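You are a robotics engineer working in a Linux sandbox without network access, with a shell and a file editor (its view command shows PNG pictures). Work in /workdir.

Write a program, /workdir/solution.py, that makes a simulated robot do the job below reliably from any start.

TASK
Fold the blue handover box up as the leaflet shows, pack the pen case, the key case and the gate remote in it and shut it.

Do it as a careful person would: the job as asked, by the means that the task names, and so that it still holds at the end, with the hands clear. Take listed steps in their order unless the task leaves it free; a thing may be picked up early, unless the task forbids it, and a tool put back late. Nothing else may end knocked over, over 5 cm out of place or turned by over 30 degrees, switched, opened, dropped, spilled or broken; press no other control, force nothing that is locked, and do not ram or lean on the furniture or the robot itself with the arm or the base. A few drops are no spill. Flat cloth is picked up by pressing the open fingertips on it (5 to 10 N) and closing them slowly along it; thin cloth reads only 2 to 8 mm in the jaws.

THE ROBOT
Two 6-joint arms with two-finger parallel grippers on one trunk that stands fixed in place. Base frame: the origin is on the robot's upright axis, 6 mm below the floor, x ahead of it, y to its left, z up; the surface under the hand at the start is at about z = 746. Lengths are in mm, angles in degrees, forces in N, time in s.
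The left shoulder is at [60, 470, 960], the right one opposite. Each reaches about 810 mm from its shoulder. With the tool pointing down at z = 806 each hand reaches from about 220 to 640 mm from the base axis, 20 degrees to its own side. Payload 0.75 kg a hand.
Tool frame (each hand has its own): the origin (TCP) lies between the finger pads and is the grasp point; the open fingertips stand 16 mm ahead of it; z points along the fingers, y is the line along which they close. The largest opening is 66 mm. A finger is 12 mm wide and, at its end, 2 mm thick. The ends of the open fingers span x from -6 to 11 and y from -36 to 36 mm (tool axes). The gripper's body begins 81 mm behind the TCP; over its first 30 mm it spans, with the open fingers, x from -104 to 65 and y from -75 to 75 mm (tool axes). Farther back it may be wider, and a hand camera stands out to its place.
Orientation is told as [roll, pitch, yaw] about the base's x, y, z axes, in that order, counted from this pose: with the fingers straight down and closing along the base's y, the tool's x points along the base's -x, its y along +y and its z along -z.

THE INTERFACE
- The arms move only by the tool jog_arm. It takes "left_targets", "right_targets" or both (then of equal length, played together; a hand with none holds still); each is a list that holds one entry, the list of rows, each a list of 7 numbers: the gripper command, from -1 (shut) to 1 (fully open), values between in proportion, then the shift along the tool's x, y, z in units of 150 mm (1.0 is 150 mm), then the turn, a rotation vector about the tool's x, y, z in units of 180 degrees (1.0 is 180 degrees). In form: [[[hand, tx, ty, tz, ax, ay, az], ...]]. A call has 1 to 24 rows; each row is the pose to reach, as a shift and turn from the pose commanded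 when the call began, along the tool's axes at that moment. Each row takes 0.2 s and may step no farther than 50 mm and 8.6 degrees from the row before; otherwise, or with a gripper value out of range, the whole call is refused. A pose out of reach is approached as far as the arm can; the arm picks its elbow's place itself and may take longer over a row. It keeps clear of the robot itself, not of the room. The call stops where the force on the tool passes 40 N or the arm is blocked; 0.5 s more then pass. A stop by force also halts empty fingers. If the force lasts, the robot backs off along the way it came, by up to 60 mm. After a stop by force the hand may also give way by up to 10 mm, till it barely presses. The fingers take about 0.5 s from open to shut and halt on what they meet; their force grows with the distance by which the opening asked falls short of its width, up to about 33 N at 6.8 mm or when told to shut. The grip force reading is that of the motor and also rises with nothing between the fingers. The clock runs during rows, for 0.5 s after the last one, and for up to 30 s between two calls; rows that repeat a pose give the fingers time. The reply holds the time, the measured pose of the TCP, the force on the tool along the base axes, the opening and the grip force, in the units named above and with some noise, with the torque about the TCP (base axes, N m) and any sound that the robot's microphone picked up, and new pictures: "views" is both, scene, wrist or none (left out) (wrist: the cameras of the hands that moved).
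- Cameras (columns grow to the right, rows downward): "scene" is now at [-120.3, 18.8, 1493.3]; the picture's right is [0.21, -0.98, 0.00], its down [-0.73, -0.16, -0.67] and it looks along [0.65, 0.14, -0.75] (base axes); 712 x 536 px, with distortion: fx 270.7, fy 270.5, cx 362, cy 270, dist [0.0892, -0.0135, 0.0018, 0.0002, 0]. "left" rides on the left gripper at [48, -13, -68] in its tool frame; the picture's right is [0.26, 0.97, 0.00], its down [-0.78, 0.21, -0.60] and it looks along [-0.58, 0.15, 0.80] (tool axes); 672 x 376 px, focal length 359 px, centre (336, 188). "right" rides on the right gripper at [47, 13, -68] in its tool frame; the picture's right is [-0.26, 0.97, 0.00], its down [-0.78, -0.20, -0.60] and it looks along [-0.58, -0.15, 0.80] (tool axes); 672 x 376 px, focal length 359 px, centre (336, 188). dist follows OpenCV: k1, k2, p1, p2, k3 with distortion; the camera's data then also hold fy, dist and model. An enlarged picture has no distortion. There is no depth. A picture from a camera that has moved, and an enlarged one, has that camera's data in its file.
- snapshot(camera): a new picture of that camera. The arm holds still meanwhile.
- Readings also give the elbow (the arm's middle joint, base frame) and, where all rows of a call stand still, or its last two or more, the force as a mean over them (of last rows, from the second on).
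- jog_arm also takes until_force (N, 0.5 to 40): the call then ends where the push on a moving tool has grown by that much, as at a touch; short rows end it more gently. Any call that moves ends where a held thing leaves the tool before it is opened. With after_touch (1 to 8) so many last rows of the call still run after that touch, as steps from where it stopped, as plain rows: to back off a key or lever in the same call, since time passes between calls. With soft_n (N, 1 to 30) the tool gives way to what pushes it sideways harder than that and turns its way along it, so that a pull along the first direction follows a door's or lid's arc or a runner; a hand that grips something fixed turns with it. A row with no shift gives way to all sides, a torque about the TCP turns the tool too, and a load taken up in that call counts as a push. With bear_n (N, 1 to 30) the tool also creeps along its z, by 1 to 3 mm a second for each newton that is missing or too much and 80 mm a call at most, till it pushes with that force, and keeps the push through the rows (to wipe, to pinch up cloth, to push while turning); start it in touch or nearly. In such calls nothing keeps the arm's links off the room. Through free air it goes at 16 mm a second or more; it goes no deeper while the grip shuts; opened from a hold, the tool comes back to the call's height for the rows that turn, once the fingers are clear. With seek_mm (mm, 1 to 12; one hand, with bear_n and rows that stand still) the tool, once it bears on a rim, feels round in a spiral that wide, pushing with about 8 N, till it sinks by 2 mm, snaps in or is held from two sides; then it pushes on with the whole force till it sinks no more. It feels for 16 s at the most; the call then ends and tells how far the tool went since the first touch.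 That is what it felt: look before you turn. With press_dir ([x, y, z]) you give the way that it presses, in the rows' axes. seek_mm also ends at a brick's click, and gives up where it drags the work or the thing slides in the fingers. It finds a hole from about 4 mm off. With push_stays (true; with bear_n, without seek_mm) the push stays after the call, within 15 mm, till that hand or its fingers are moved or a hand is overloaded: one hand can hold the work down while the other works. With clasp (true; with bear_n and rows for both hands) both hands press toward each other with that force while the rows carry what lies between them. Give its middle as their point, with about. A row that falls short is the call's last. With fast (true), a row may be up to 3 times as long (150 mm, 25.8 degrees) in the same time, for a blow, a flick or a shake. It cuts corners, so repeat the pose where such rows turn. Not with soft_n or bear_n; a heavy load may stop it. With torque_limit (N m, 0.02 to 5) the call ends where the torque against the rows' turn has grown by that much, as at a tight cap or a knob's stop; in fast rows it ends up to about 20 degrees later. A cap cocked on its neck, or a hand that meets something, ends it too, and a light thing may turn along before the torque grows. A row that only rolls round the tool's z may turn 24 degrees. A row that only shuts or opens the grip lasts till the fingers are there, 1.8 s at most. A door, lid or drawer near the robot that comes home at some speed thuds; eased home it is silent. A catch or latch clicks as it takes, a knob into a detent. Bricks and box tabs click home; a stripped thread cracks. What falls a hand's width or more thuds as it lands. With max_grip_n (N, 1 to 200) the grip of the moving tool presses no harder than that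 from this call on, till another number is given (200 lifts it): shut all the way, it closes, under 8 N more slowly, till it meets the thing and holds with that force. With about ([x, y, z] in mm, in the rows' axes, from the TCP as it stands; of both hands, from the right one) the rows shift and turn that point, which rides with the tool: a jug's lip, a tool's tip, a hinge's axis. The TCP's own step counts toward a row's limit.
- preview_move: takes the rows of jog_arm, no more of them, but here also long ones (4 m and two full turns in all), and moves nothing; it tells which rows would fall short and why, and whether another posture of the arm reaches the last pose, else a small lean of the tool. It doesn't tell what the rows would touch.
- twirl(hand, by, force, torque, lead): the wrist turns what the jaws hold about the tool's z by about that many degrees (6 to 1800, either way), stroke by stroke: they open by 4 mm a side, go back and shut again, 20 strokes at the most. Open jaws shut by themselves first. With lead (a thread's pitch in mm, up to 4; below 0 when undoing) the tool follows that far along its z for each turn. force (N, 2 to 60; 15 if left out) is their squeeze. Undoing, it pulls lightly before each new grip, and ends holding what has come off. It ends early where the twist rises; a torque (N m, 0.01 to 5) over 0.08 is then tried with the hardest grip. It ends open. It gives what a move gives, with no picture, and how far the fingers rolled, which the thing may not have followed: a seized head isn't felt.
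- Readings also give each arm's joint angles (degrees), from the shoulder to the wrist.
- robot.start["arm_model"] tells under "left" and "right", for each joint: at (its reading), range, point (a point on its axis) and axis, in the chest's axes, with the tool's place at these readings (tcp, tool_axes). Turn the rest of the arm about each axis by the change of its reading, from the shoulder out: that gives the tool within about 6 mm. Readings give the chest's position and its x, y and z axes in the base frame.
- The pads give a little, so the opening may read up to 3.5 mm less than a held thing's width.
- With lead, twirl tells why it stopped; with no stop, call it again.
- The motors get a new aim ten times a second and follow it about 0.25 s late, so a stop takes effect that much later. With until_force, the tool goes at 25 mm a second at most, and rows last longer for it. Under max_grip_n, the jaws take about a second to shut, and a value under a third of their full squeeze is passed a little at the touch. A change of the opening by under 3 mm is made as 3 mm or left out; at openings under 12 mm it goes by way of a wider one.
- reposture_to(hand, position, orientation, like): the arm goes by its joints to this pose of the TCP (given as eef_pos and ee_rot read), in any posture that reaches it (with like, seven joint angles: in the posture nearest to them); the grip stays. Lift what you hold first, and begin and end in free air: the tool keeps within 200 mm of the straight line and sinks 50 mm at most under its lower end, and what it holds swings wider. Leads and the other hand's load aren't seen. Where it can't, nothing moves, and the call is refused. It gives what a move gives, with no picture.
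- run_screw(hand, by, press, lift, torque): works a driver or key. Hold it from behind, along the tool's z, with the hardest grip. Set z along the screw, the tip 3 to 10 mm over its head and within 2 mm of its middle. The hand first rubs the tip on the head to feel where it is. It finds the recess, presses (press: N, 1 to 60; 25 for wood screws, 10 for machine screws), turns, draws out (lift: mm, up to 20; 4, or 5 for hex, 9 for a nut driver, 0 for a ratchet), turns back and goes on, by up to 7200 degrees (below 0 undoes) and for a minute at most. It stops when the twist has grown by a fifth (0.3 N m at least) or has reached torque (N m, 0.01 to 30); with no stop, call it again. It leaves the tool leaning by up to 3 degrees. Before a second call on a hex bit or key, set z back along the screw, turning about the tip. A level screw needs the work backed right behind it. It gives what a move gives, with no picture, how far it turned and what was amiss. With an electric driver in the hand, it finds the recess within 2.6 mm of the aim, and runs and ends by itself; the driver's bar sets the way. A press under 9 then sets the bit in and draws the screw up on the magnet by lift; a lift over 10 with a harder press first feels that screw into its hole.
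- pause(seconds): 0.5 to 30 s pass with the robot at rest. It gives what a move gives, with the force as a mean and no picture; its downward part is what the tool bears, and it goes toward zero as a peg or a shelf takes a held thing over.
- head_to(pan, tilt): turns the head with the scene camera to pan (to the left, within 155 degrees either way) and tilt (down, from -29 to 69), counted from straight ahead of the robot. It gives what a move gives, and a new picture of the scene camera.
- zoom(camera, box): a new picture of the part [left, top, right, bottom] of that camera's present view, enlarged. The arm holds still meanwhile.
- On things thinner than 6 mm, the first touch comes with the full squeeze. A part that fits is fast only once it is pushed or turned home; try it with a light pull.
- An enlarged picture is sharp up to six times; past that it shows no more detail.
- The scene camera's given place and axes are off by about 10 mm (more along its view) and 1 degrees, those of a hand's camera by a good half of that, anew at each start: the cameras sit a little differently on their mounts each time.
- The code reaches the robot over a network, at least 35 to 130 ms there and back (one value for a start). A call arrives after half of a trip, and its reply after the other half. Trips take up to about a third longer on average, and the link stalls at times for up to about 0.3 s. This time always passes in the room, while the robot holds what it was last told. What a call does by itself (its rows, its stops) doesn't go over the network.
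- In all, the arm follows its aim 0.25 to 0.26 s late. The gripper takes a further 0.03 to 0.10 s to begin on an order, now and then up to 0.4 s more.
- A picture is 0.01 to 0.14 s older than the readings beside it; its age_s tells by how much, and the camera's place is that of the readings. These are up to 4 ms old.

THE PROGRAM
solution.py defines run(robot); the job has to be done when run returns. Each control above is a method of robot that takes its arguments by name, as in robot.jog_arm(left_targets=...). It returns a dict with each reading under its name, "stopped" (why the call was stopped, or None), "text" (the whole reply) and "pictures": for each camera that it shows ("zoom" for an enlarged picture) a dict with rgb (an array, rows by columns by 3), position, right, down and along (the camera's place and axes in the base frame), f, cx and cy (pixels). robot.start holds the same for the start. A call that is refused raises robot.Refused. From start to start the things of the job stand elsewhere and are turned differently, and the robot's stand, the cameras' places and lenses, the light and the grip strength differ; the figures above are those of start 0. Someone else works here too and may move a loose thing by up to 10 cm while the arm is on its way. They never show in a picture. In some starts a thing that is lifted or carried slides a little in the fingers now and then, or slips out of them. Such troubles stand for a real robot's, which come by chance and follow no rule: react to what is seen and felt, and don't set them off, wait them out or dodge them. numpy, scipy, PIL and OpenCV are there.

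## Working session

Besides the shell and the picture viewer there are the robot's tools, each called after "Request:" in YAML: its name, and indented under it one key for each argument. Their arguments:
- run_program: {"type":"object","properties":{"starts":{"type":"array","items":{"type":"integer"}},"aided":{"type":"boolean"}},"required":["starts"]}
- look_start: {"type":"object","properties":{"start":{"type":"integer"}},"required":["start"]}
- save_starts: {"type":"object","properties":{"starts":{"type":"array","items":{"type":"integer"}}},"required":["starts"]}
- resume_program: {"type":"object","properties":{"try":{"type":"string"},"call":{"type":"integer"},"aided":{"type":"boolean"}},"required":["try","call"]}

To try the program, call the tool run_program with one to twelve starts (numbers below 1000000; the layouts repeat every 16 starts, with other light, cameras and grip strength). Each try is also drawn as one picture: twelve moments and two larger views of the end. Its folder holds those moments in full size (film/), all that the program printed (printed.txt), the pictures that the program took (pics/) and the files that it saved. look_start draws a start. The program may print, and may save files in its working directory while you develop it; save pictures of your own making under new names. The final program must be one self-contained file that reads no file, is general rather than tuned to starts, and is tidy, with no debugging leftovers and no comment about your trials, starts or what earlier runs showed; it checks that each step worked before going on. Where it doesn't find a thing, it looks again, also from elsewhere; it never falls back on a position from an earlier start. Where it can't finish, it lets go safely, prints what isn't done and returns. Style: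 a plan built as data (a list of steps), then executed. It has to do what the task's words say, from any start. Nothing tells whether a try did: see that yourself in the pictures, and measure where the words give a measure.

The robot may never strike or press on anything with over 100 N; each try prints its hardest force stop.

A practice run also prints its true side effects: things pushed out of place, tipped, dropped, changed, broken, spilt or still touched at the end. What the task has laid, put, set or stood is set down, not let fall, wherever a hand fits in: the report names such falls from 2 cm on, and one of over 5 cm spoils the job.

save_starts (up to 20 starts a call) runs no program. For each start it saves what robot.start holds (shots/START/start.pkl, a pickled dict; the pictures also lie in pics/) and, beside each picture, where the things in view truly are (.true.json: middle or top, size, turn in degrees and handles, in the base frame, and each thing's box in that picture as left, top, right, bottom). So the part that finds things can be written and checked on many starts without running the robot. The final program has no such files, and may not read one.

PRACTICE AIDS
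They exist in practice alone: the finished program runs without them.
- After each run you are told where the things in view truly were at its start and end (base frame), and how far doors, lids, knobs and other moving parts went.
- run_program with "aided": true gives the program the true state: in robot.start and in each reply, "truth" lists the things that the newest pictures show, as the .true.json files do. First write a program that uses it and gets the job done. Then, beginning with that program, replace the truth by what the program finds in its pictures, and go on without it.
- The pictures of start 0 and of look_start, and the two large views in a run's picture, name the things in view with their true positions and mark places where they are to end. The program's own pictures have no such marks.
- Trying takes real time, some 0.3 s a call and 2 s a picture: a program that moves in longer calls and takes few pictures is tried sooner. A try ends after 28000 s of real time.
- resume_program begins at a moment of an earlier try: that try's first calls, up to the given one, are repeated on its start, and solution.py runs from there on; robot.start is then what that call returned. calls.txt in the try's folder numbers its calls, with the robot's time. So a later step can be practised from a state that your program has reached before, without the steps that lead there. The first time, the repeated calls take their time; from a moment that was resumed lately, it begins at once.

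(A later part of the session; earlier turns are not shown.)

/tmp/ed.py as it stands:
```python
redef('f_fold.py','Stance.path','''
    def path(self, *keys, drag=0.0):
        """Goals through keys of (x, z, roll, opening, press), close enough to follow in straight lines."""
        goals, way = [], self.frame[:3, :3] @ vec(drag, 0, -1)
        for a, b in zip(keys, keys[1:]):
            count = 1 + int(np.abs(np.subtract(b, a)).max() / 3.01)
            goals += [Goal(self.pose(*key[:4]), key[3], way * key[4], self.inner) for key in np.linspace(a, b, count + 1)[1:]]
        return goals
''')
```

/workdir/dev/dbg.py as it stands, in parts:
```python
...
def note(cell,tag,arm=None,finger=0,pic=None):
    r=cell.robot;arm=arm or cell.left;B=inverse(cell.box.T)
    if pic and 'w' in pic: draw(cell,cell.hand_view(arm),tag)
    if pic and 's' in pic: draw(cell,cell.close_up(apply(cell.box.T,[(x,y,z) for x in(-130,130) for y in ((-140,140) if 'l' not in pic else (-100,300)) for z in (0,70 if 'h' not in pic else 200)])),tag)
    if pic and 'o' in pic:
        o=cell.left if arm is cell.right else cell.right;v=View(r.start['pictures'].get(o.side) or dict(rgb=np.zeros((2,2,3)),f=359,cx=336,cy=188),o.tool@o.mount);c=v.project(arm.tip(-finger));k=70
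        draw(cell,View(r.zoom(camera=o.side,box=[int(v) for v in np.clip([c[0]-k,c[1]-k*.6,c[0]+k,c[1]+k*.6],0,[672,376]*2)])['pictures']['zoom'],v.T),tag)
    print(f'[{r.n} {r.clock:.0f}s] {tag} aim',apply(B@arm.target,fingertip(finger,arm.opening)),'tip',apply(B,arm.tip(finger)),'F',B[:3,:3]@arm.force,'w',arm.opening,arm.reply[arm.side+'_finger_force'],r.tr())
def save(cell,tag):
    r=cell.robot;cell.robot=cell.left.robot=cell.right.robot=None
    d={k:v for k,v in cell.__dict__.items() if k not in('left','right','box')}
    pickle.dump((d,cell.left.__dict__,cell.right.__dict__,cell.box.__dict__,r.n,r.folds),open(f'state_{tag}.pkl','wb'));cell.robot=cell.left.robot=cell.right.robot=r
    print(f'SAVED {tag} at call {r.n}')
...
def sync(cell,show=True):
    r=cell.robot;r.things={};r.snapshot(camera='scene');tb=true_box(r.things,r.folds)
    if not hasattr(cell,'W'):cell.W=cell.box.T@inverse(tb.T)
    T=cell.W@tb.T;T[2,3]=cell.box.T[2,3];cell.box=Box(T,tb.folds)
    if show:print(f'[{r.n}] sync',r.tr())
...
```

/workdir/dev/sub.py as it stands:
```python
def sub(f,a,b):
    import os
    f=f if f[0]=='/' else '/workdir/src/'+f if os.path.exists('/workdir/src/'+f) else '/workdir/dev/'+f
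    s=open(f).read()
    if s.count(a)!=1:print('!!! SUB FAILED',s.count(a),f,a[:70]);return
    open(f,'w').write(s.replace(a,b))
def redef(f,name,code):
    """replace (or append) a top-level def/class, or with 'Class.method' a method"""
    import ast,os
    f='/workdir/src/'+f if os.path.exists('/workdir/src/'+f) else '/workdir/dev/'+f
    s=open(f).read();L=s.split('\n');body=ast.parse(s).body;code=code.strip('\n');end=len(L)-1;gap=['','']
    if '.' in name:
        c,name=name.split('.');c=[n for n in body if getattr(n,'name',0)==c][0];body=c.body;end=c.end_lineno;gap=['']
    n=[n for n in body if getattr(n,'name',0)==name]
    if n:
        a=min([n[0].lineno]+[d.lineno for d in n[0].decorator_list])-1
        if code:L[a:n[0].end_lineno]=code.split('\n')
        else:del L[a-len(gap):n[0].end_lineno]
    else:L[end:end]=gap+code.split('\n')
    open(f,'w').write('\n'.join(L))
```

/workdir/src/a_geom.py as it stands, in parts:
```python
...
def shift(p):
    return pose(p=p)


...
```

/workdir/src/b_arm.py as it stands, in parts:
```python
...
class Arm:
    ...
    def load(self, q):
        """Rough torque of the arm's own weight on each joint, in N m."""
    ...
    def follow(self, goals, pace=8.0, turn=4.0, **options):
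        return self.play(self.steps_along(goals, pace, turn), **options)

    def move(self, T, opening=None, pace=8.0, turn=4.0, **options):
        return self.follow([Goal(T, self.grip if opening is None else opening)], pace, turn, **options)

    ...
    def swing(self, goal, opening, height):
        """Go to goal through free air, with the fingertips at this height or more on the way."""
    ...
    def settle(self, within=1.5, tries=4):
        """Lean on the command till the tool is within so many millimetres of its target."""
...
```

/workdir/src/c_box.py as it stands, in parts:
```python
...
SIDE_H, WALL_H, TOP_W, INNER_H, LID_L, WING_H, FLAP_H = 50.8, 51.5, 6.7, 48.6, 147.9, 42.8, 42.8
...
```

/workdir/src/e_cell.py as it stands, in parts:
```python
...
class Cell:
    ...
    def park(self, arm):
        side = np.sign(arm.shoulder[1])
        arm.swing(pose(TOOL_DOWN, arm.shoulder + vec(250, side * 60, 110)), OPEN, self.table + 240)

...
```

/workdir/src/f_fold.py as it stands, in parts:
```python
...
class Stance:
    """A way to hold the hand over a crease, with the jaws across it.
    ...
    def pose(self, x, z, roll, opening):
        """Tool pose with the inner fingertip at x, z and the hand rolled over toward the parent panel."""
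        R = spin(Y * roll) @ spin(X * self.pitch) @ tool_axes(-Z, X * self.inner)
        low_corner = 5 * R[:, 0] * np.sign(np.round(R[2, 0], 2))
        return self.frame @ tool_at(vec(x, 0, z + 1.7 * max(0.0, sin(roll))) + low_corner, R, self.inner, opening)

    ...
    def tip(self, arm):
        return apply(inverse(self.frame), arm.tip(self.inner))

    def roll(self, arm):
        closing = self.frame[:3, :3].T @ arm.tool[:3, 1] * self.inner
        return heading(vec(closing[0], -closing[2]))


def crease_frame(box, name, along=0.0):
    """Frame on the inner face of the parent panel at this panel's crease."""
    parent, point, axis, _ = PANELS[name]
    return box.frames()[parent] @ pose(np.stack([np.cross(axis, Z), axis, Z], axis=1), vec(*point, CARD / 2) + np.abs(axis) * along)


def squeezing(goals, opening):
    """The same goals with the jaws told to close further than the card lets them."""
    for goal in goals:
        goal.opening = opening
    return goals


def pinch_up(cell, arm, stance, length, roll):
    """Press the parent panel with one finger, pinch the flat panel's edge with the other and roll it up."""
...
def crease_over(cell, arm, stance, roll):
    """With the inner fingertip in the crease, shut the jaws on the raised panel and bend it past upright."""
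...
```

```bash
cd /workdir && cat src/c_box.py src/e_cell.py src/f_fold.py dev/exp.py
```

```text
# ---------------------------------------------------------------- the box
# Box frame: origin in the middle of the floor panel, y toward the lid, z up.

CARD = 3.0
SIDE_X, WALL_Y, EAR_Y, WING_X = 94.0, 79.0, 75.5, 89.7
SIDE_H, WALL_H, TOP_W, INNER_H, LID_L, WING_H, FLAP_H = 50.8, 51.5, 6.7, 48.6, 147.9, 42.8, 42.8


def mirrored(half):
    return half + [(-x, y) for x, y in reversed(half)]


def blank_panels():
    """name: (parent, a point on the crease, the crease's axis, outline), all on the flat blank."""
    panels = {
        "floor": (None, None, None, mirrored([(94, -79), (94, 79)])),
        "front": ("floor", (0, -79), -X, mirrored([(95.7, -130.5), (95.7, -79)])),
        "top": ("front", (0, -130.5), -X, mirrored([(90.8, -137.2), (91, -130.5)])),
        "inner": ("top", (0, -137.2), -X, mirrored([(33.8, -185.8), (36.2, -188.8), (67.3, -188.8),
                                                    (69.4, -185.8), (88.2, -185.8), (90.8, -137.2)])),
        "back": ("floor", (0, 79), X, mirrored([(94.3, 79), (94.3, 130.5)])),
        "lid": ("back", (0, 130.5), X, mirrored([(90, 130.5), (90, 278.4)])),
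        "flap": ("lid", (0, 278.4), X, mirrored([(84.9, 278.4), (73.2, 321.2)])),
    }
    for s in (-1, 1):
        def outline(*points):
            return [(s * x, y) for x, y in points][::s]

        panels["side", s] = ("floor", (s * SIDE_X, 0), -s * Y, outline((94, -75.7), (144.8, -75.7), (144.8, 75.7), (94, 75.7)))
        panels["front ear", s] = (("side", s), (0, -EAR_Y), -X,
                                  outline((97, -75.5), (97, -135.5), (133, -135.5), (142.9, -115.3), (142.9, -75.5)))
        panels["back ear", s] = (("side", s), (0, EAR_Y), X,
                                 outline((142.9, 75.5), (142.9, 114.2), (133, 134), (97, 134), (97, 75.5)))
        panels["wing", s] = ("lid", (s * WING_X, 0), -s * Y,
                             outline((90, 136.6), (98, 138.4), (106.2, 143.8), (114.5, 152.6), (122.9, 165.1),
                                     (132.5, 183.3), (132.5, 254.9), (90, 271.6)))
    return panels


PANELS = blank_panels()
NAMES = list(PANELS)
OUTLINES = [np.array(p[3], np.float32) for p in PANELS.values()]
SLOTS = [np.array([(s * 33.5, -74.9), (s * 33.5, -70.3), (s * 70, -70.3), (s * 70, -74.9)][::s], np.float32) for s in (-1, 1)]


def panel_map():
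    """Which panel lies at each half millimetre of the flat blank (-1 for none)."""
    chart = np.full((1200, 800), -1, np.int32)
    for index, outline in list(enumerate(OUTLINES)) + [(-1, slot) for slot in SLOTS]:
        cv2.fillPoly(chart, [np.round((outline + 200) * 2).astype(np.int32)], index)
    return chart


PANEL_MAP = panel_map()


def panel_at(points):
    cells = np.clip(np.round((points[..., :2] + 200) * 2), 0, (799, 1199)).astype(int)
    return PANEL_MAP[cells[..., 1], cells[..., 0]]


def cut_edges():
    """Samples along the cut edges of the blank: panel, place, and outward direction."""
    samples = []
    for index, outline in list(enumerate(OUTLINES)) + [(0, slot) for slot in SLOTS]:
        for a, b in zip(outline, np.roll(outline, -1, axis=0)):
            count = int(norm(b - a) / 3)
            out = unit(vec(b[1] - a[1], a[0] - b[0]))
            for share in (np.arange(count) + 0.5) / max(count, 1):
                point = a + (b - a) * share
                if panel_at(point + out) < 0:
                    samples.append((index, *point, 0, *out, 0))
    samples = np.array(samples)
    return samples[:, 0].astype(int), samples[:, 1:4], samples[:, 4:]


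EDGE_PANEL, EDGE_POINT, EDGE_OUT = cut_edges()


def carried_by(name):
    """Indices of the panels that move with this panel's crease."""
    return [NAMES.index(name)] + [i for child in NAMES if PANELS[child][0] == name for i in carried_by(child)]


class Box:
    """Pose of the box and the angles of its creases."""

    def __init__(self, T, folds=None):
        self.T = T
        self.folds = dict(folds or dict.fromkeys(NAMES[1:], 0.0))

    def folded(self, changes):
        return Box(self.T, {**self.folds, **changes})

    def at(self, x, y, z):
        return apply(self.T, (x, y, z))

    def frames(self):
        """For each panel, the pose that takes flat blank coordinates to the room."""
        frames = {"floor": self.T}
        for name in NAMES[1:]:
            parent, point, axis, _ = PANELS[name]
            frames[name] = frames[parent] @ about(vec(*point, 0), axis, self.folds[name])
        return frames

    def cast(self, eye, rays):
        """First panel that each ray from eye meets (-1 for none), and how many ray lengths away."""
        panel, depth = np.full(len(rays), -1), np.full(len(rays), np.inf)
        for index, T in enumerate(self.frames().values()):
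            origin, way = apply(inverse(T), eye), rays @ T[:3, :3]
            along = (np.sign(origin[2]) * CARD / 2 - origin[2]) / (way[:, 2] + 1e-9)
            hit = (along > 0) & (along < depth) & (panel_at(origin + way * along[:, None]) == index)
            panel[hit], depth[hit] = index, along[hit]
        return panel, depth


# ---------------------------------------------------------------- the work place

TABLE_GUESS = 742.0


class Cell:
    """The robot, and what it knows of the things on the table."""

    def __init__(self, robot):
        self.robot = robot
        self.left, self.right = Arm(robot, "left"), Arm(robot, "right")
        self.head = robot.start["pictures"]["scene"]
        self.head_pose = camera_pose(self.head)
        self.table = TABLE_GUESS
        self.box = None

    def overview(self):
        return View(self.robot.snapshot(camera="scene")["pictures"]["scene"], self.head_pose)

    def close_up(self, points):
        """Enlarged picture from the head that holds all these points."""
        pixels = View(self.head, self.head_pose).project(points)
        size = self.head["rgb"].shape[1::-1]
        corners = np.clip([pixels.min(0) - 7, pixels.max(0) + 8], 0, size)
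        reply = self.robot.zoom(camera="scene", box=[int(v) for v in corners.ravel()])
        return View(reply["pictures"]["zoom"], self.head_pose)

    def hand_view(self, arm):
        return View(self.robot.snapshot(camera=arm.side)["pictures"][arm.side], arm.tool @ arm.mount)

    def park(self, arm):
        side = np.sign(arm.shoulder[1])
        arm.swing(pose(TOOL_DOWN, arm.shoulder + vec(250, side * 60, 110)), OPEN, self.table + 240)

    def sight_blank(self):
        """Pose of the flat blank as the head sees it."""
        T = find_blank(self.overview(), self.table + CARD / 2)
        if T is None:
            raise Trouble("the flat blank is not in view")
        view = self.close_up(apply(T, EDGE_POINT))
        view.T = inverse(T) @ self.head_pose
        if fit_camera(view) is None:
            raise Trouble("the blank's outline does not fit")
        return self.head_pose @ inverse(view.T)


def level(T):
    return pose(spin(Z * heading(T[:3, 0])), T[:3, 3])


def leaning(arm, point, lean, yaw):
    """Fingers down, then turned about the upright by yaw and leant away from the arm's shoulder."""
    return spin(np.cross(unit((point - arm.shoulder) * (1, 1, 0)), Z) * lean) @ spin(Z * yaw) @ TOOL_DOWN


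def find_the_blank(cell):
    for arm in (cell.left, cell.right):
        arm.reposture(shift(Z * 15) @ arm.command)
        cell.park(arm)
    for pan, tilt in ((8, 48), (30, 48), (-15, 48)):
        cell.head = cell.robot.head_to(pan=pan, tilt=tilt)["pictures"]["scene"]
        cell.head_pose = camera_pose(cell.head)
        try:
            T = cell.sight_blank()
        except Trouble:
            continue
        cell.box = Box(level(T))
        cell.head_pose = cell.box.T @ inverse(T) @ cell.head_pose
        cell.table = T[2, 3] - CARD / 2
        return
    raise Trouble("the flat blank was not found")


def survey_poses(cell, arm):
    """Varied tool poses from which the hand camera sees the blank."""
    centre = cell.box.at(0, 40, 0)
    out = unit((centre - arm.shoulder) * (1, 1, 0))
    across = np.cross(Z, out)
    poses = []
    for lean, cant, yaw, distance in ((0, 0, 0, 380), (20, 20, 60, 330), (50, -15, 130, 340), (20, -20, 90, 300),
                                      (-10, 15, 10, 290), (15, -15, -60, 380), (35, 15, -110, 300)):
        for extra in range(0, 60, 5):
            R = spin(-across * (lean + extra * 0.4)) @ spin(out * cant) @ spin(Z * (heading(out) + yaw)) @ TOOL_DOWN
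            sight = R @ unit(arm.mount[:3, 2] - 0.15 * arm.mount[:3, 1])
            T = pose(R, centre - out * extra * 2 - sight * (distance + 3 * extra) - R @ arm.mount[:3, 3])
            T[2, 3] = max(T[2, 3], cell.table + 130, 990 if T[0, 3] < 280 else 0)
            if arm.margin(T) > 8:
                poses.append(T)
                break
    return poses


def calibrate(cell, side):
    """Find the arm's joint offsets and camera mount from pictures of the flat blank."""
    arm = getattr(cell, side)
    shots = []
    for T in survey_poses(cell, arm):
        arm.swing(T, OPEN, cell.table + 100)
        shots.append((arm.joints(), cell.hand_view(arm)))
    cell.park(arm)
    arm.mount = mount = fit_mount([view for _, view in shots], arm.mount)
    for _ in range(2):
        fits = []
        for q, view in shots:
            view.T = inverse(cell.box.T) @ arm.true_pose(q) @ arm.mount
            weight = fit_camera(view)
            if weight is not None:
                fits.append((q, cell.box.T @ view.T, weight))

        def misfit(x):
            arm.offsets, arm.base, arm.mount = x[:6], x[6:9], about(TIP, x[9:], 1) @ mount
            return np.concatenate([x / np.repeat((2.5, 15, 0.2), (6, 3, 3))] + [
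                weight @ pose_vector(inverse(T) @ arm.true_pose(q) @ arm.mount) for q, T, weight in fits])

        misses = misfit(least_squares(misfit, np.zeros(12), loss="soft_l1").x)[12:]
    pickle.dump((fits,mount),open(f'cal_{side}.pkl','wb'))  #DEV
    print('calib', side, len(shots), len(fits), arm.offsets, arm.base, np.abs(misses).reshape(-1, 6).max(1))  #DEV
    if len(fits) < 4 or np.median(np.abs(misses)) > 2:
        raise Trouble(f"the {side} hand's pictures of the blank do not agree")


# ---------------------------------------------------------------- folding

class Stance:
    """A way to hold the hand over a crease, with the jaws across it.

    The frame has x from the crease toward its parent panel, y along the crease and z up."""

    def __init__(self, frame, pitch=0.0, inner=1):
        self.frame, self.pitch, self.inner = frame, pitch, inner

    def pose(self, x, z, roll, opening):
        """Tool pose with the inner fingertip at x, z and the hand rolled over toward the parent panel."""
        R = spin(Y * roll) @ spin(X * self.pitch) @ tool_axes(-Z, X * self.inner)
        low_corner = 5 * R[:, 0] * np.sign(np.round(R[2, 0], 2))
        return self.frame @ tool_at(vec(x, 0, z + 1.7 * max(0.0, sin(roll))) + low_corner, R, self.inner, opening)

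    def path(self, *keys, drag=0.0):
        """Goals through keys of (x, z, roll, opening, press), close enough to follow in straight lines."""
        goals, way = [], self.frame[:3, :3] @ vec(drag, 0, -1)
        for a, b in zip(keys, keys[1:]):
            count = 1 + int(np.abs(np.subtract(b, a)).max() / 3.01)
            goals += [Goal(self.pose(*key[:4]), key[3], way * key[4], self.inner) for key in np.linspace(a, b, count + 1)[1:]]
        return goals

    def tip(self, arm):
        return apply(inverse(self.frame), arm.tip(self.inner))

    def roll(self, arm):
        closing = self.frame[:3, :3].T @ arm.tool[:3, 1] * self.inner
        return heading(vec(closing[0], -closing[2]))


def crease_frame(box, name, along=0.0):
    """Frame on the inner face of the parent panel at this panel's crease."""
    parent, point, axis, _ = PANELS[name]
    return box.frames()[parent] @ pose(np.stack([np.cross(axis, Z), axis, Z], axis=1), vec(*point, CARD / 2) + np.abs(axis) * along)


def squeezing(goals, opening):
    """The same goals with the jaws told to close further than the card lets them."""
    for goal in goals:
        goal.opening = opening
    return goals


def pinch_up(cell, arm, stance, length, roll):
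    """Press the parent panel with one finger, pinch the flat panel's edge with the other and roll it up."""
    x, wide, dip = 7.0, length + 15, -2.0
    arm.swing(stance.pose(x, 9, dip, wide), wide, cell.table + 90)
    arm.settle(2)
    arm.follow(stance.path((x, 9, dip, wide, 0), (x, 0, dip, wide, 0), (x, 0, dip, wide, 14)), pace=2)
    note(cell, f'pressed {stance.roll(arm):.1f}', arm, stance.inner)  #DEV
    stance.frame = stance.frame @ shift(Z * np.clip(stance.tip(arm)[2], -3, 3))
    dip += np.clip(dip - stance.roll(arm), -2, 2)
    arm.follow(stance.path((x, 0, dip, wide, 14), (x, 0, dip, length + x, 14)))
    note(cell, f'near {stance.roll(arm):.1f}', arm, stance.inner)  #DEV
    arm.jaws(length - 15, rows=3, max_grip_n=10)
    note(cell, f'pinched {stance.roll(arm):.1f}', arm, stance.inner)  #DEV
    if arm.opening < length - 4:
        raise Trouble("the finger missed the panel's edge")
    arm.follow(squeezing(stance.path((x, 0, dip, length + x, 14), (x, 0, roll, length + 2, 14)), arm.grip))
    arm.reply = arm.robot.pause(seconds=4)
    note(cell, 'rolled', arm, stance.inner, 'w')  #DEV
    if arm.opening < length - 10:
        raise Trouble("the panel's edge slipped off the finger")
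    arm.follow(stance.path((x, 0, roll, length + 2, 14), (x, 0, roll - 6, length + 8, 8), (x, 0, 0, length + 8, 8)), max_grip_n=200)
    note(cell, 'back', arm, stance.inner)  #DEV


def crease_over(cell, arm, stance, roll):
    """With the inner fingertip in the crease, shut the jaws on the raised panel and bend it past upright."""
    arm.follow(stance.path((7, 0, 0, arm.grip, 12), (4, 0, 0, 0, 12)))
    note(cell, 'shut', arm, stance.inner)  #DEV
    arm.follow(stance.path((4, 0, 0, 0, 12), (4, 0, roll, 0, 8)))
    arm.reply = arm.robot.pause(seconds=9)
    note(cell, f'over {stance.roll(arm):.1f}', arm, stance.inner)  #DEV
    arm.follow(stance.path((4, 0, roll, 0, 8), (4, 0, 0, 0, 3), (4, 0, -3, 24, 0), (8, 12, -3, 28, 0)))
    arm.move(shift(Z * 60) @ arm.target, pace=12)
def drag(cell,arm,goal,P=10):
    T0=cell.box.T;p=cell.box.at(0,0,1.5)
    R=spin(Z*heading(p-arm.shoulder))@TOOL_DOWN
    H=tool_at(p,R);arm.swing(shift(Z*10)@H,OPEN,cell.table+90)
    arm.follow([Goal(H,OPEN),Goal(H,OPEN,-Z*P)],pace=2);note(cell,'down',arm)
    G=goal@inverse(T0)@H;f=-Z*P+.2*P*unit(G[:3,3]-H[:3,3])*min(1,norm(G[:3,3]-H[:3,3])/30)
    arm.follow([Goal(H,OPEN,f),Goal(G,OPEN,f)],pace=6,turn=2);note(cell,'dragged',arm);print(pose_vector(inverse(arm.target)@arm.tool))
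    arm.follow([Goal(G,OPEN,-Z*P*.5),Goal(G,OPEN),Goal(shift(Z*15)@G,OPEN)]);sync(cell);print('err',pose_vector(inverse(goal)@cell.box.T))
@experiment
def run(robot):
  cell=load(robot,'010_start0/state_cal.pkl');a,b=cell.left,cell.right;arm=a
  sync(cell);z=cell.box.T[2,3]
  drag(cell,a,pose(spin(Z*14),(415,270,z)));drag(cell,a,pose(spin(Z*0),(415,270,z)))
  save(cell,'moved')
  for name,al,length,x0,rolls in ((('side',1),-20,SIDE_H,3,[(8,12,16,20,26,34,44),(14,26,44)]),(('side',-1),0,SIDE_H,8,[(8,12,16,20,26,34,44),(14,26,44)])):
    sync(cell)
    stance=Stance(crease_frame(cell.box,name,al),0,-name[1]);P=30
    x, wide, dip = x0, length + 12, -2.4*50/length
    arm.swing(stance.pose(x, 9, dip, wide), wide, cell.table + 90)
    arm.settle(1.5)
    arm.follow(stance.path((x, 9, dip, wide, 0), (x, 0, dip, wide, 0), (x, 0, dip, wide, 18)), pace=2)
    N=lambda t:note(cell, f'{t} {stance.roll(arm):.1f} o{apply(inverse(stance.frame),arm.tip(-stance.inner))[::2]}', arm, stance.inner)
    N('pressed')
    stance.frame = stance.frame @ shift(Z * np.clip(stance.tip(arm)[2], -3, 3))
    dip += np.clip(dip - stance.roll(arm), -2, 2)
    for rs in rolls:
      arm.follow(squeezing(stance.path((x, 0, dip, wide, 20), (x, 0, dip, length + x+1, P)),length-15),max_grip_n=10);N('near')
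      w=arm.opening;r=dip
      for r1 in rs:
        arm.follow(squeezing(stance.path((x, 0, r, w-r*.05, P), (x, 0, r1, w-r1*.05, P),drag=.08), arm.grip),turn=1.5);r=r1;N('roll')
        if arm.reply['left_finger_force']<2:break
      arm.reply = arm.robot.pause(seconds=4)
      arm.follow(stance.path((x, 0, r, w, P), (x, 0, r - 6, wide, 10), (x, 0, dip, wide, 20)));N('back')
    arm.follow(stance.path((x, 0, dip, wide, 0),(x,40,dip,wide,0)))
```

```bash
cd /workdir && cat src/d_vision.py dev/dbg.py dev/mk.sh dev/show.sh dev/off.py dev/ed.sh; cat runs/036_start0/printed.txt | head -20; ls runs/036_start0
```

```text
# ---------------------------------------------------------------- seeing

def camera_pose(picture):
    return pose(squared(np.stack([picture["right"], picture["down"], picture["along"]], axis=1)), picture["position"])


class View:
    """A picture with the pose of its camera."""

    def __init__(self, picture, T):
        self.picture, self.T = picture, T
        self.rgb = picture["rgb"].astype(np.float32)
        self.light = self.rgb.max(axis=2)
        tint = self.rgb[..., 2] - self.rgb[..., 0]
        card = tint > np.maximum(18, 0.3 * self.light)
        self.blue = np.clip(tint / np.median(np.append(tint[card], 60)), -1, 1.2).astype(np.float32)

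    def project(self, points):
        p = self.picture
        local = apply(inverse(self.T), points)
        xy = local[..., :2] / np.maximum(local[..., 2:], 1.0)
        if "dist" in p:
            r2 = np.minimum((xy ** 2).sum(-1, keepdims=True), 3)
            xy = xy * (1 + p["dist"][0] * r2 + p["dist"][1] * r2 ** 2)
        return xy * (p["f"], p.get("fy", p["f"])) + (p["cx"] - 0.5, p["cy"] - 0.5)

    def sample(self, image, pixels, outside=np.nan):
        pixels = np.clip(pixels, -99, 9999).astype(np.float32)
        return cv2.remap(image, pixels[..., 0], pixels[..., 1], cv2.INTER_LINEAR, borderValue=outside)

    def from_above(self, image, corner, shape, cell):
        """The image laid on the level plane through corner; rows run along y, columns along x."""
        rows, columns = np.indices(shape)
        return self.sample(image, self.project(corner + cell * (columns[..., None] * X + rows[..., None] * Y)), 0)

    def slopes(self, points, normals):
        """Pixels along the image normals for each millimetre that the points move."""
        here = self.project(points)
        return np.stack([((self.project(points + 0.1 * axis) - here) * normals).sum(1) * 10 for axis in (X, Y, Z)], axis=1)


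def twist_columns(slopes, points, frame):
    """Change of each edge's place for a shift (mm) and turn (degrees) of the points in this frame."""
    turning = np.radians(np.cross(points - frame[:3, 3], slopes))
    return np.hstack([slopes @ frame[:3, :3], turning @ frame[:3, :3]])


def robust_step(J, misses, scale, drift, doubt):
    """Gauss-Newton step that discounts outliers and pulls back toward the first guess."""
    step, prior = np.zeros(J.shape[1]), 1 / np.square(doubt)
    for spread in (3, 2, 1.4, 1, 1):
        weights = 1 / (1 + ((misses - J @ step) / (scale * spread)) ** 2) ** 2 / (2 * scale) ** 2
        H = J.T @ (J * weights[:, None])
        step = np.linalg.solve(H + np.diag(prior), J.T @ (weights * misses) - prior * drift)
    return step, H


FINGER = np.array([(x, y, z) for z, xs, ys in ((16, (-0.25, 9.73), (0.03, 1.72)), (-16, (-11.58, 16.12), (3.07, 15.6)))
                   for x in xs for y in ys])


def finger_edges(view, reach):
    """Outline points of the open fingers, their image normals, and how far off the picture shows them."""
    points, normals = [], []
    for finger in (1, -1):
        corners = (FINGER + Y * OPEN / 2) * (1, finger, 1)
        pixels = view.project(corners)
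        hull = cv2.convexHull(pixels.astype(np.float32), returnPoints=False)[:, 0]
        for a, b in zip(hull, np.roll(hull, -1)):
            if min(a, b) < 4:
                run = pixels[b] - pixels[a]
                count = 1 + int(norm(run) / 4)
                points += [corners[a] + (corners[b] - corners[a]) * (k + 0.5) / count for k in range(count)]
                normals += [unit(vec(run[1], -run[0]))] * count
    points, normals = np.array(points), np.array(normals)
    offsets = np.arange(-reach - 3, reach + 3.1, 0.5)
    light = view.sample(view.light, view.project(points)[:, None] + normals[:, None] * offsets[:, None], 0)
    root = np.sqrt(np.minimum(light, 100))
    rise = np.where(root[:, :-10] < 7.5, root[:, 10:] - root[:, :-10], 0)
    window = rise.argmax(1)[:, None] + np.arange(10)
    weights = np.maximum(np.take_along_axis(np.diff(light), window, axis=1), 1e-3) ** 2
    misses = (weights * (offsets[window] + 0.25)).sum(1) / weights.sum(1)
    found = rise.max(1) > 2.5
    return points[found], normals[found], misses[found]


def fit_mount(views, mount):
    """True pose of a hand camera in the tool frame, from how the open fingers look."""
    drift = np.zeros(6)
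    for reach in (70, 50, 30, 15, 8, 4, 3):
        rows, misses = [], []
        for view in views:
            view.T = inverse(small_pose(drift)) @ mount
            points, normals, miss = finger_edges(view, reach)
            rows.append(twist_columns(view.slopes(points, normals), points, np.eye(4)))
            misses.append(miss)
        drift += robust_step(np.vstack(rows), np.concatenate(misses), reach / 4, drift, vec(6, 6, 6, 0.15, 0.15, 0.15))[0]
    return inverse(small_pose(drift)) @ mount


def find_blank(view, height):
    """Rough pose of the flat blank on a table of about this height, or None."""
    cell, corner = 5.0, vec(-350, -900, height)
    votes = np.where(view.blue > 0.5, 1.0, np.where(view.blue < -0.15, -1.0, 0.0) * (view.light > 75))
    chart = view.from_above(votes.astype(np.float32), corner, (400, 310), cell)
    best = (0.0, None)
    for yaw in range(0, 360, 3):
        shape = np.full((141, 141), 0, np.float32)
        for outline in OUTLINES:
            cv2.fillPoly(shape, [np.round(outline @ spin(Z * yaw)[:2, :2].T / cell + 70).astype(np.int32)], 1)
        pattern = 2 * shape - cv2.dilate(shape, np.ones((7, 7)))
        _, score, _, (column, row) = cv2.minMaxLoc(cv2.matchTemplate(chart, pattern, cv2.TM_CCORR) / shape.sum())
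        if score > best[0]:
            best = score, pose(spin(Z * yaw), corner + cell * vec(column + 70, row + 70, 0))
    return best[1] if best[0] > 0.6 else None


def rim_edges(view, reach):
    """Rim points of the flat blank, their image normals, and how far off the picture shows them."""
    points = EDGE_POINT + Z * CARD / 2
    pixels = view.project(points)
    run = unit(view.project(points + np.cross(Z, EDGE_OUT)) - pixels)
    normals = np.stack([-run[:, 1], run[:, 0]], axis=1)
    offsets = np.arange(-reach - 6, reach + 6.1, 0.5)
    probes = pixels[:, None] + normals[:, None] * offsets[:, None]
    blue, light = view.sample(view.blue, probes), view.sample(view.light, probes)
    before, after = blue[:, 12:-13] - 0.3, blue[:, 13:-12] - 0.3
    edge = ((before >= 0) & (after < 0) & (blue[:, 6:-19] > 0.55) & (np.minimum(blue[:, 19:-6], blue[:, 25:]) < 0)
            & (np.maximum(light[:, 19:-6], light[:, 25:]) > 70))
    places = np.where(edge, offsets[12:-13] + 0.5 * before / (before - after + 1e-9), np.inf)
    misses = places[np.arange(len(points)), np.abs(places).argmin(1)]
    found = np.isfinite(misses)
    return points[found], normals[found], misses[found]


def fit_camera(view):
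    """Refine view.T, a camera's pose in the flat blank's frame. Returns the fit's weight matrix, or None."""
    for reach in (60, 50, 40, 30, 20, 12, 8, 5, 3, 3):
        points, normals, misses = rim_edges(view, reach)
        J = -twist_columns(view.slopes(points, normals), points, view.T)
        step, H = robust_step(J, misses, reach / 5, np.zeros(6), vec(12, 12, 12, 4, 4, 4))
        view.T = view.T @ small_pose(step)
    if (np.abs(misses) < 0.7).sum() < max(90, 0.75 * len(misses)):
        return None
    return np.linalg.cholesky(np.linalg.inv(np.linalg.inv(H) + np.diag([0.1] * 3 + [0.004] * 3))).T
import sys,pickle,time,glob
np.set_printoptions(suppress=True,linewidth=220,precision=1)
TN={'left side':('side',-1),'right side':('side',1),'left front ear':('front ear',-1),'right front ear':('front ear',1),'left back ear':('back ear',-1),'right back ear':('back ear',1),'front wall':'front','wall top':'top','inner wall':'inner','back wall':'back','lid':'lid','lid flap':'flap','left lid wing':('wing',-1),'right lid wing':('wing',1)}
SH={('side',-1):'L',('side',1):'R',('front ear',-1):'LF',('front ear',1):'RF',('back ear',-1):'LB',('back ear',1):'RB','front':'F','top':'T','inner':'I','back':'B','lid':'lid','flap':'flap',('wing',-1):'LW',('wing',1):'RW'}
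VERBOSE=0
class Spy:
    """Development wrapper: logs extra reply text, keeps the newest truth."""
    def __init__(s,robot):
        s._r=robot;s.start=robot.start;s.Refused=robot.Refused;s.n=0;s.folds={};s.seen={};s.box=None;s.clock=0;s.things={};s._truth(robot.start)
        sys.stdout=open('log.txt','w',buffering=1)
    def _truth(s,r):
        if r.get('truth'):
            s.seen={TN[t['name'][18:]]:t['now'] for t in r['truth'] if t['name'][18:] in TN};s.folds.update(s.seen)
            s.things.update({t['name']:t for t in r['truth']});s.box=s.things.get('blue handover box')
    def __getattr__(s,k):
        def f(**kw):
            r=getattr(s._r,k)(**kw);s.n+=1;s._truth(r);s.clock=r.get('clock',s.clock)
            if k in('jog_arm','reposture_to','pause'):
                for l in r['text'].split('\n'):
                    if not l.startswith(('left_','right_','chest','head','clock','left joints','right joints','stops so far')):print('  TXT',s.n,l[:260])
            return r
        return f
    def tr(s,all=False):
        if not s.box:return ''
        return f"box{[int(v) for v in s.box['centre']]},{s.box['yaw']:.0f},t{s.box['tilt']} "+' '.join(f"{SH[k]}{'=' if k in s.seen else '~'}{s.folds[k]:.1f}" for k in SH if k in s.folds and abs(s.folds[k])>.25)
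def note(cell,tag,arm=None,finger=0,pic=None):
    r=cell.robot;arm=arm or cell.left;B=inverse(cell.box.T)
    if pic and 'w' in pic: draw(cell,cell.hand_view(arm),tag)
    if pic and 's' in pic: draw(cell,cell.close_up(apply(cell.box.T,[(x,y,z) for x in(-130,130) for y in ((-140,140) if 'l' not in pic else (-100,300)) for z in (0,70 if 'h' not in pic else 200)])),tag)
    if pic and 'o' in pic:
        o=cell.left if arm is cell.right else cell.right;v=View(r.start['pictures'].get(o.side) or dict(rgb=np.zeros((2,2,3)),f=359,cx=336,cy=188),o.tool@o.mount);c=v.project(arm.tip(-finger));k=70
        draw(cell,View(r.zoom(camera=o.side,box=[int(v) for v in np.clip([c[0]-k,c[1]-k*.6,c[0]+k,c[1]+k*.6],0,[672,376]*2)])['pictures']['zoom'],v.T),tag)
    print(f'[{r.n} {r.clock:.0f}s] {tag} aim',apply(B@arm.target,fingertip(finger,arm.opening)),'tip',apply(B,arm.tip(finger)),'F',B[:3,:3]@arm.force,'w',arm.opening,arm.reply[arm.side+'_finger_force'],r.tr())
def save(cell,tag):
    r=cell.robot;cell.robot=cell.left.robot=cell.right.robot=None
    d={k:v for k,v in cell.__dict__.items() if k not in('left','right','box')}
    pickle.dump((d,cell.left.__dict__,cell.right.__dict__,cell.box.__dict__,r.n,r.folds),open(f'state_{tag}.pkl','wb'));cell.robot=cell.left.robot=cell.right.robot=r
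    print(f'SAVED {tag} at call {r.n}')
def load(robot,path):
    d,l,r,b,n,f=pickle.load(open('/workdir/runs/'+path,'rb'));cell=Cell.__new__(Cell);cell.__dict__.update(d)
    cell.left=Arm.__new__(Arm);cell.right=Arm.__new__(Arm);cell.box=Box.__new__(Box)
    cell.left.__dict__.update(l);cell.right.__dict__.update(r);cell.box.__dict__.update(b)
    cell.robot=cell.left.robot=cell.right.robot=robot;robot.n=n;robot.folds={**f,**robot.folds}
    for m in(cell.left,cell.right):
        if not hasattr(m,'lead'):m.lag=LAG_GUESS.copy();m.lag_cov=np.array([np.diag(d**2) for d in LAG_DOUBT]);m.trim,m.wrench=np.zeros((2,6));m.lead=m.angles(m.command)-m.aim
    return cell
def resight(cell):
    v=cell.close_up(apply(cell.box.T,EDGE_POINT));v.T=inverse(cell.box.T)@cell.head_pose
    if fit_camera(v) is None: print('resight failed');return
    T=cell.head_pose@inverse(v.T);ray=T[:3,3]-cell.head_pose[:3,3];T[:3,3]+=ray*(cell.box.T[2,3]-T[2,3])/ray[2];cell.box.T=level(T)
def bye(cell):
    for a in(cell.left,cell.right):
        if a.target[2,3]<cell.table+250: a.move(shift(Z*60)@a.target,pace=20);cell.park(a)
    cell.robot.head_to(pan=120,tilt=0)

def draw(cell,view,tag,box=None):
    import os;os.makedirs('my',exist_ok=True);r=cell.robot;box=box or cell.box
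    name=f"my/{r.n:03d}_{tag.replace(' ','_')}";pickle.dump((view.picture,view.T,box.T,box.folds,r.folds,r.box,[(a.tool,a.opening,a.joints()) for a in(cell.left,cell.right)]),open(name+'.pkl','wb'))
    im=np.ascontiguousarray(view.picture['rgb'][...,::-1])
    for T,o in zip(box.frames().values(),OUTLINES):
        for a,b in zip(o,np.roll(o,-1,0)):
            n=int(norm(b-a)/5)+2
            for p in view.project(apply(T,np.c_[np.linspace(a,b,n),np.full(n,1.5)])):
                if np.abs(p).max()<2000:cv2.circle(im,(int(p[0]*8),int(p[1]*8)),4,(0,255,255),-1,cv2.LINE_AA,3)
    cv2.imwrite(name+'.png',im)
def servo_log(a,options):
    with open('servo.pkl','ab') as f:
        q=a.joints();P,A,T=a.links(q);F=a.force;M=np.array(a.reply[a.side+'_torque'])
        pickle.dump(dict(n=a.robot.n,side=a.side,cmd=a.angles(a.command),q=q,aim=a.aim,way=a.way,load=a.load(q),tau=np.cross(A,T[:3,3]-P)@F/1000+A@M,F=F,M=M,opt=options,stopped=a.reply['stopped']),f)
def experiment(f):
    def run(robot):
        robot=Spy(robot)
        try: f(robot)
        except Exception:
            import traceback;print(traceback.format_exc()[-700:])
        robot.head_to(pan=120,tilt=0)
    return run
def true_box(things,folds):
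    """Box from truth (pivots and centre), in the true base frame."""
    b=things['blue handover box'];P=[(None,vec(0,0,0),b['centre'])]
    for t in things.values():
        k=TN.get(t['name'][18:])
        if k in('front','back','top','inner','lid','flap') or k and k[0]=='side':P.append((PANELS[k][0],vec(*PANELS[k][1],0),t['pivot']))
        if k:P.append((k,vec(*(OUTLINES[NAMES.index(k)].min(0)+OUTLINES[NAMES.index(k)].max(0))/2,0),t['centre']))
    mk=lambda x:Box(pose(spin(Z*x[3]),x[:3])).folded(folds)
    def f(x):
        F=mk(x).frames();return np.concatenate([apply(F[k or 'floor'],p)-q for k,p,q in P]+[[x[3]-b['yaw']]])
    return mk(least_squares(f,[*b['centre'],b['yaw']],loss='soft_l1',f_scale=.5).x)
def sync(cell,show=True):
    r=cell.robot;r.things={};r.snapshot(camera='scene');tb=true_box(r.things,r.folds)
    if not hasattr(cell,'W'):cell.W=cell.box.T@inverse(tb.T)
    T=cell.W@tb.T;T[2,3]=cell.box.T[2,3];cell.box=Box(T,tb.folds)
    if show:print(f'[{r.n}] sync',r.tr())
def seeo(cell,arm,tag,finger=0):
    draw(cell,cell.hand_view(cell.left if arm is cell.right else cell.right),tag);note(cell,tag,arm,finger)
#!/bin/bash
# dev/mk.sh < experiment  : solution.py = src + dbg + experiment
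cd /workdir; cat > dev/exp.py; cat src/*.py dev/dbg.py dev/exp.py > solution.py; python3 -m py_compile solution.py
#!/bin/bash
# dev/show.sh [cols width sedrange] : log + montage of last run's pictures -> pics/m.png
cd /workdir; D=${D:-$(ls -d runs/* | tail -1)}; echo $D; cut -c1-230 $D/log.txt | tail -${N:-60}
[ -n "$1" ] && python3 dev/mont.py pics/m.png $1 $2 $(ls $D/my/*.png | tail -$3)
true
# offline helpers: exec(open('/workdir/dev/off.py').read())
import glob,pickle,json,types,sys,time
exec(''.join(open(f).read() for f in sorted(glob.glob('/workdir/src/*.py')))+open('/workdir/dev/dbg.py').read())
def fake(n):
    r=types.SimpleNamespace(start=pickle.load(open(f'/workdir/shots/{n}/start.pkl','rb')),n=0,folds={});return r
def truth(n):
    d={}
    for f in glob.glob(f'/workdir/shots/{n}/pics/*.true.json'):
        j=json.load(open(f))
        for t in (j if isinstance(j,list) else j['things']):d[t['name']]=t
    return d
#!/bin/bash
cd /workdir; cat > /tmp/ed.py; python3 -c "exec(open('dev/sub.py').read());exec(open('/tmp/ed.py').read())"
calls.txt
film
film.png
log.txt
pics
printed.txt
servo.pkl
solution.py
state_moved.pkl
```

View /workdir/start0/pics/000_scene.png

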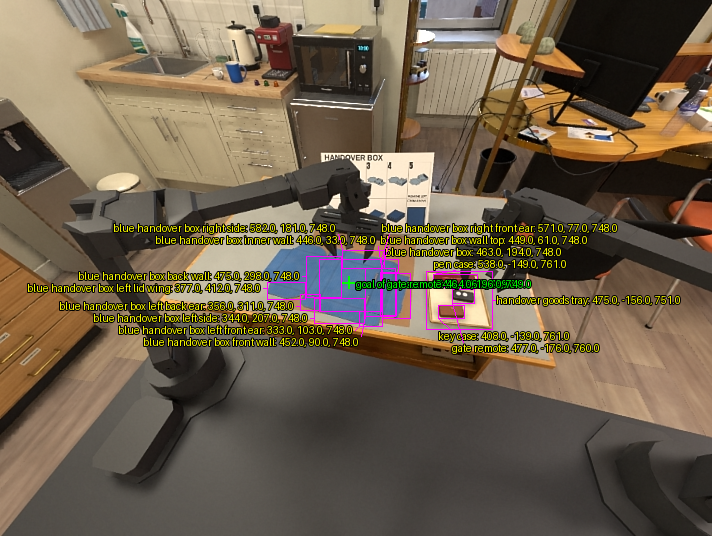

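```bash
cd /workdir && bash dev/ed.sh <<'E'
redef('f_fold.py','pinch_up','''def pinch_up(cell, arm, stance, length, strokes=2, x=3.0):
    """Press the parent panel with one finger, pinch the flat panel's edge with the other and roll it up."""
    wide, dip = length + 12, -120 / length
    arm.swing(stance.pose(x, 9, dip, wide), wide, cell.table + 90)
    arm.settle(1.5)
    arm.follow(stance.path((x, 9, dip, wide, 0), (x, 0, dip, wide, 0), (x, 0, dip, wide, 18)), pace=2)
    note(cell, f'pressed {stance.roll(arm):.1f}', arm, stance.inner)  #DEV
    stance.frame = stance.frame @ shift(Z * np.clip(stance.tip(arm)[2], -3, 3))
    dip += np.clip(dip - stance.roll(arm), -2, 2)
    for _ in range(strokes):
        arm.follow(squeezing(stance.path((x, 0, dip, wide, 20), (x, 0, dip, length + x + 1, PRESS)), length - 15), max_grip_n=10)
        note(cell, f'pinched {stance.roll(arm):.1f}', arm, stance.inner)  #DEV
        for start, end in ((dip, 12), (12, 26), (26, 44)):
            held = arm.opening
            path = stance.path((x, 0, start, held, PRESS), (x, 0, end, held - 0.05 * (end - start), PRESS), drag=0.08)
            arm.follow(squeezing(path, arm.grip), turn=1.5)
            note(cell, f'rolled {stance.roll(arm):.1f}', arm, stance.inner)  #DEV
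        arm.reply = arm.robot.pause(seconds=4)
        arm.follow(stance.path((x, 0, end, arm.opening, 12), (x, 0, end - 8, wide, 6), (x, 0, dip, wide, 15)))
        note(cell, 'back', arm, stance.inner)  #DEV
''')
redef('f_fold.py','crease_over','''def crease_over(cell, arm, stance, roll):
    """With the inner fingertip in the crease, shut the jaws on the raised panel and bend it past upright."""
    arm.follow(stance.path((3, 0, 0, arm.grip, 15), (4, 0, 0, 0, 15)), max_grip_n=200)
    note(cell, 'shut', arm, stance.inner)  #DEV
    arm.follow(stance.path((4, 0, 0, 0, 15), (4, 0, roll, 0, 10)))
    arm.reply = arm.robot.pause(seconds=9)
    note(cell, f'over {stance.roll(arm):.1f}', arm, stance.inner)  #DEV
    arm.follow(stance.path((4, 0, roll, 0, 10), (4, 0, 0, 0, 3), (4, 0, -3, 24, 0), (8, 12, -3, 28, 0)))
    arm.move(shift(Z * 60) @ arm.target, pace=12)
''')
sub('f_fold.py','class Stance:','PRESS = 30.0\n\n\nclass Stance:')
E
bash dev/mk.sh <<'E'
@experiment
def run(robot):
  cell=load(robot,'036_start0/state_moved.pkl');a,b=cell.left,cell.right;arm=a
  for name,al in ((('side',1),-20),(('side',-1),0)):
    sync(cell)
    stance=Stance(crease_frame(cell.box,name,al),0,-name[1])
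    pinch_up(cell,arm,stance,SIDE_H)
    crease_over(cell,arm,stance,48)
    sync(cell);note(cell,'done',arm,0,'s')
  cell.park(arm);sync(cell);note(cell,'sides',arm,0,'sl')
  save(cell,'sides')
E
```

```text
(no output)
```

Request:
resume_program:
  try: "036_start0"
  call: 52
  aided: true

```text
start 0: the program ran to its end; ended at 271 s after 62 calls; force stops 3, the hardest at 43 N; side effects: none; picture: runs/037_start0/film.png
truly, at the start (base frame, mm): blue handover box middle [463.0, 194.0, 748.0], turned -6.0 degrees; pen case middle [538.0, -149.0, 761.0], turned -81.0 degrees; blue handover box inside top [464.0, 196.0, 749.0], turned -6.0 degrees; key case middle [408.0, -139.0, 761.0], turned -78.0 degrees; gate remote middle [477.0, -176.0, 760.0], turned -90.0 degrees; blue handover box left front ear middle [333.0, 103.0, 748.0], turned to -0.0 degrees (shut 90.0, open 0.0); blue handover box left side middle [344.0, 207.0, 748.0], turned to 0.0 degrees (shut 90.0, open 0.0); handover goods tray middle [475.0, -156.0, 751.0], turned -83.0 degrees; blue handover box front wall middle [452.0, 90.0, 748.0], turned to -0.0 degrees (shut 90.0, open 0.0); blue handover box wall top middle [449.0, 61.0, 748.0], turned to -0.0 degrees (shut 90.0, open 0.0); blue handover box left back ear middle [356.0, 311.0, 748.0], turned to 0.0 degrees (shut 90.0, open 0.0); blue handover box inner wall middle [446.0, 33.0, 748.0], turned to -0.0 degrees (shut 90.0, open 0.0); blue handover box back wall middle [475.0, 298.0, 748.0], turned to -0.0 degrees (shut 90.0, open 0.0); blue handover box right front ear middle [571.0, 77.0, 748.0], turned to -0.0 degrees (shut 90.0, open 0.0); blue handover box right side middle [582.0, 181.0, 748.0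], turned to 0.0 degrees (shut 90.0, open 0.0); blue handover box left lid wing middle [377.0, 412.0, 748.0], turned to 0.0 degrees (shut 90.0, open 0.0)
truly, at the end (base frame, mm): blue handover box middle [459.0, 277.0, 748.0], turned 0.0 degrees; blue handover box inside top [459.0, 279.0, 750.0], turned 0.0 degrees; gate remote middle [477.0, -176.0, 760.0], turned -90.0 degrees; blue handover box left lid wing middle [350.0, 485.0, 748.0], turned to 0.0 degrees (shut 90.0, open 0.0); blue handover box left back ear middle [341.0, 382.0, 757.0], turned to -0.0 degrees (shut 90.0, open 0.0); blue handover box lid flap middle [460.0, 577.0, 748.0], turned to 0.0 degrees (shut 90.0, open 0.0); blue handover box lid middle [459.0, 482.0, 748.0], turned to -0.0 degrees (shut 90.0, open 0.0); blue handover box back wall middle [459.0, 382.0, 748.0], turned to 0.0 degrees (shut 90.0, open 0.0); blue handover box left side middle [341.0, 278.0, 757.0], turned to 20.8 degrees (shut 90.0, open 0.0); blue handover box right lid wing middle [569.0, 485.0, 748.0], turned to 0.2 degrees (shut 90.0, open 0.0); blue handover box right back ear middle [579.0, 381.0, 749.0], turned to 0.5 degrees (shut 90.0, open 0.0)
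truly, parts that move: blue handover box left front ear turns from 90 (shut) to 0 (open) degrees: -0 at the start, -0 to -0 on the way, 0 at the end; blue handover box left side turns from 90 (shut) to 0 (open) degrees: 0 at the start, 0 to 48.7 on the way, 20.8 at the end; blue handover box front wall turns from 90 (shut) to 0 (open) degrees: -0 at the start, -0 to 0.2 on the way, 0 at the end; blue handover box wall top turns from 90 (shut) to 0 (open) degrees: -0 at the start, -0.1 to -0 on the way, -0 at the end; blue handover box left back ear turns from 90 (shut) to 0 (open) degrees: 0 at the start, 0 to 0 on the way, -0 at the end; blue handover box inner wall turns from 90 (shut) to 0 (open) degrees: -0 at the start, -0 to -0 on the way, -0 at the end; blue handover box back wall turns from 90 (shut) to 0 (open) degrees: -0 at the start, -0 to -0 on the way, 0 at the end; blue handover box right front ear turns from 90 (shut) to 0 (open) degrees: -0 at the start, -0 to 0.1 on the way, 0 at the end
```

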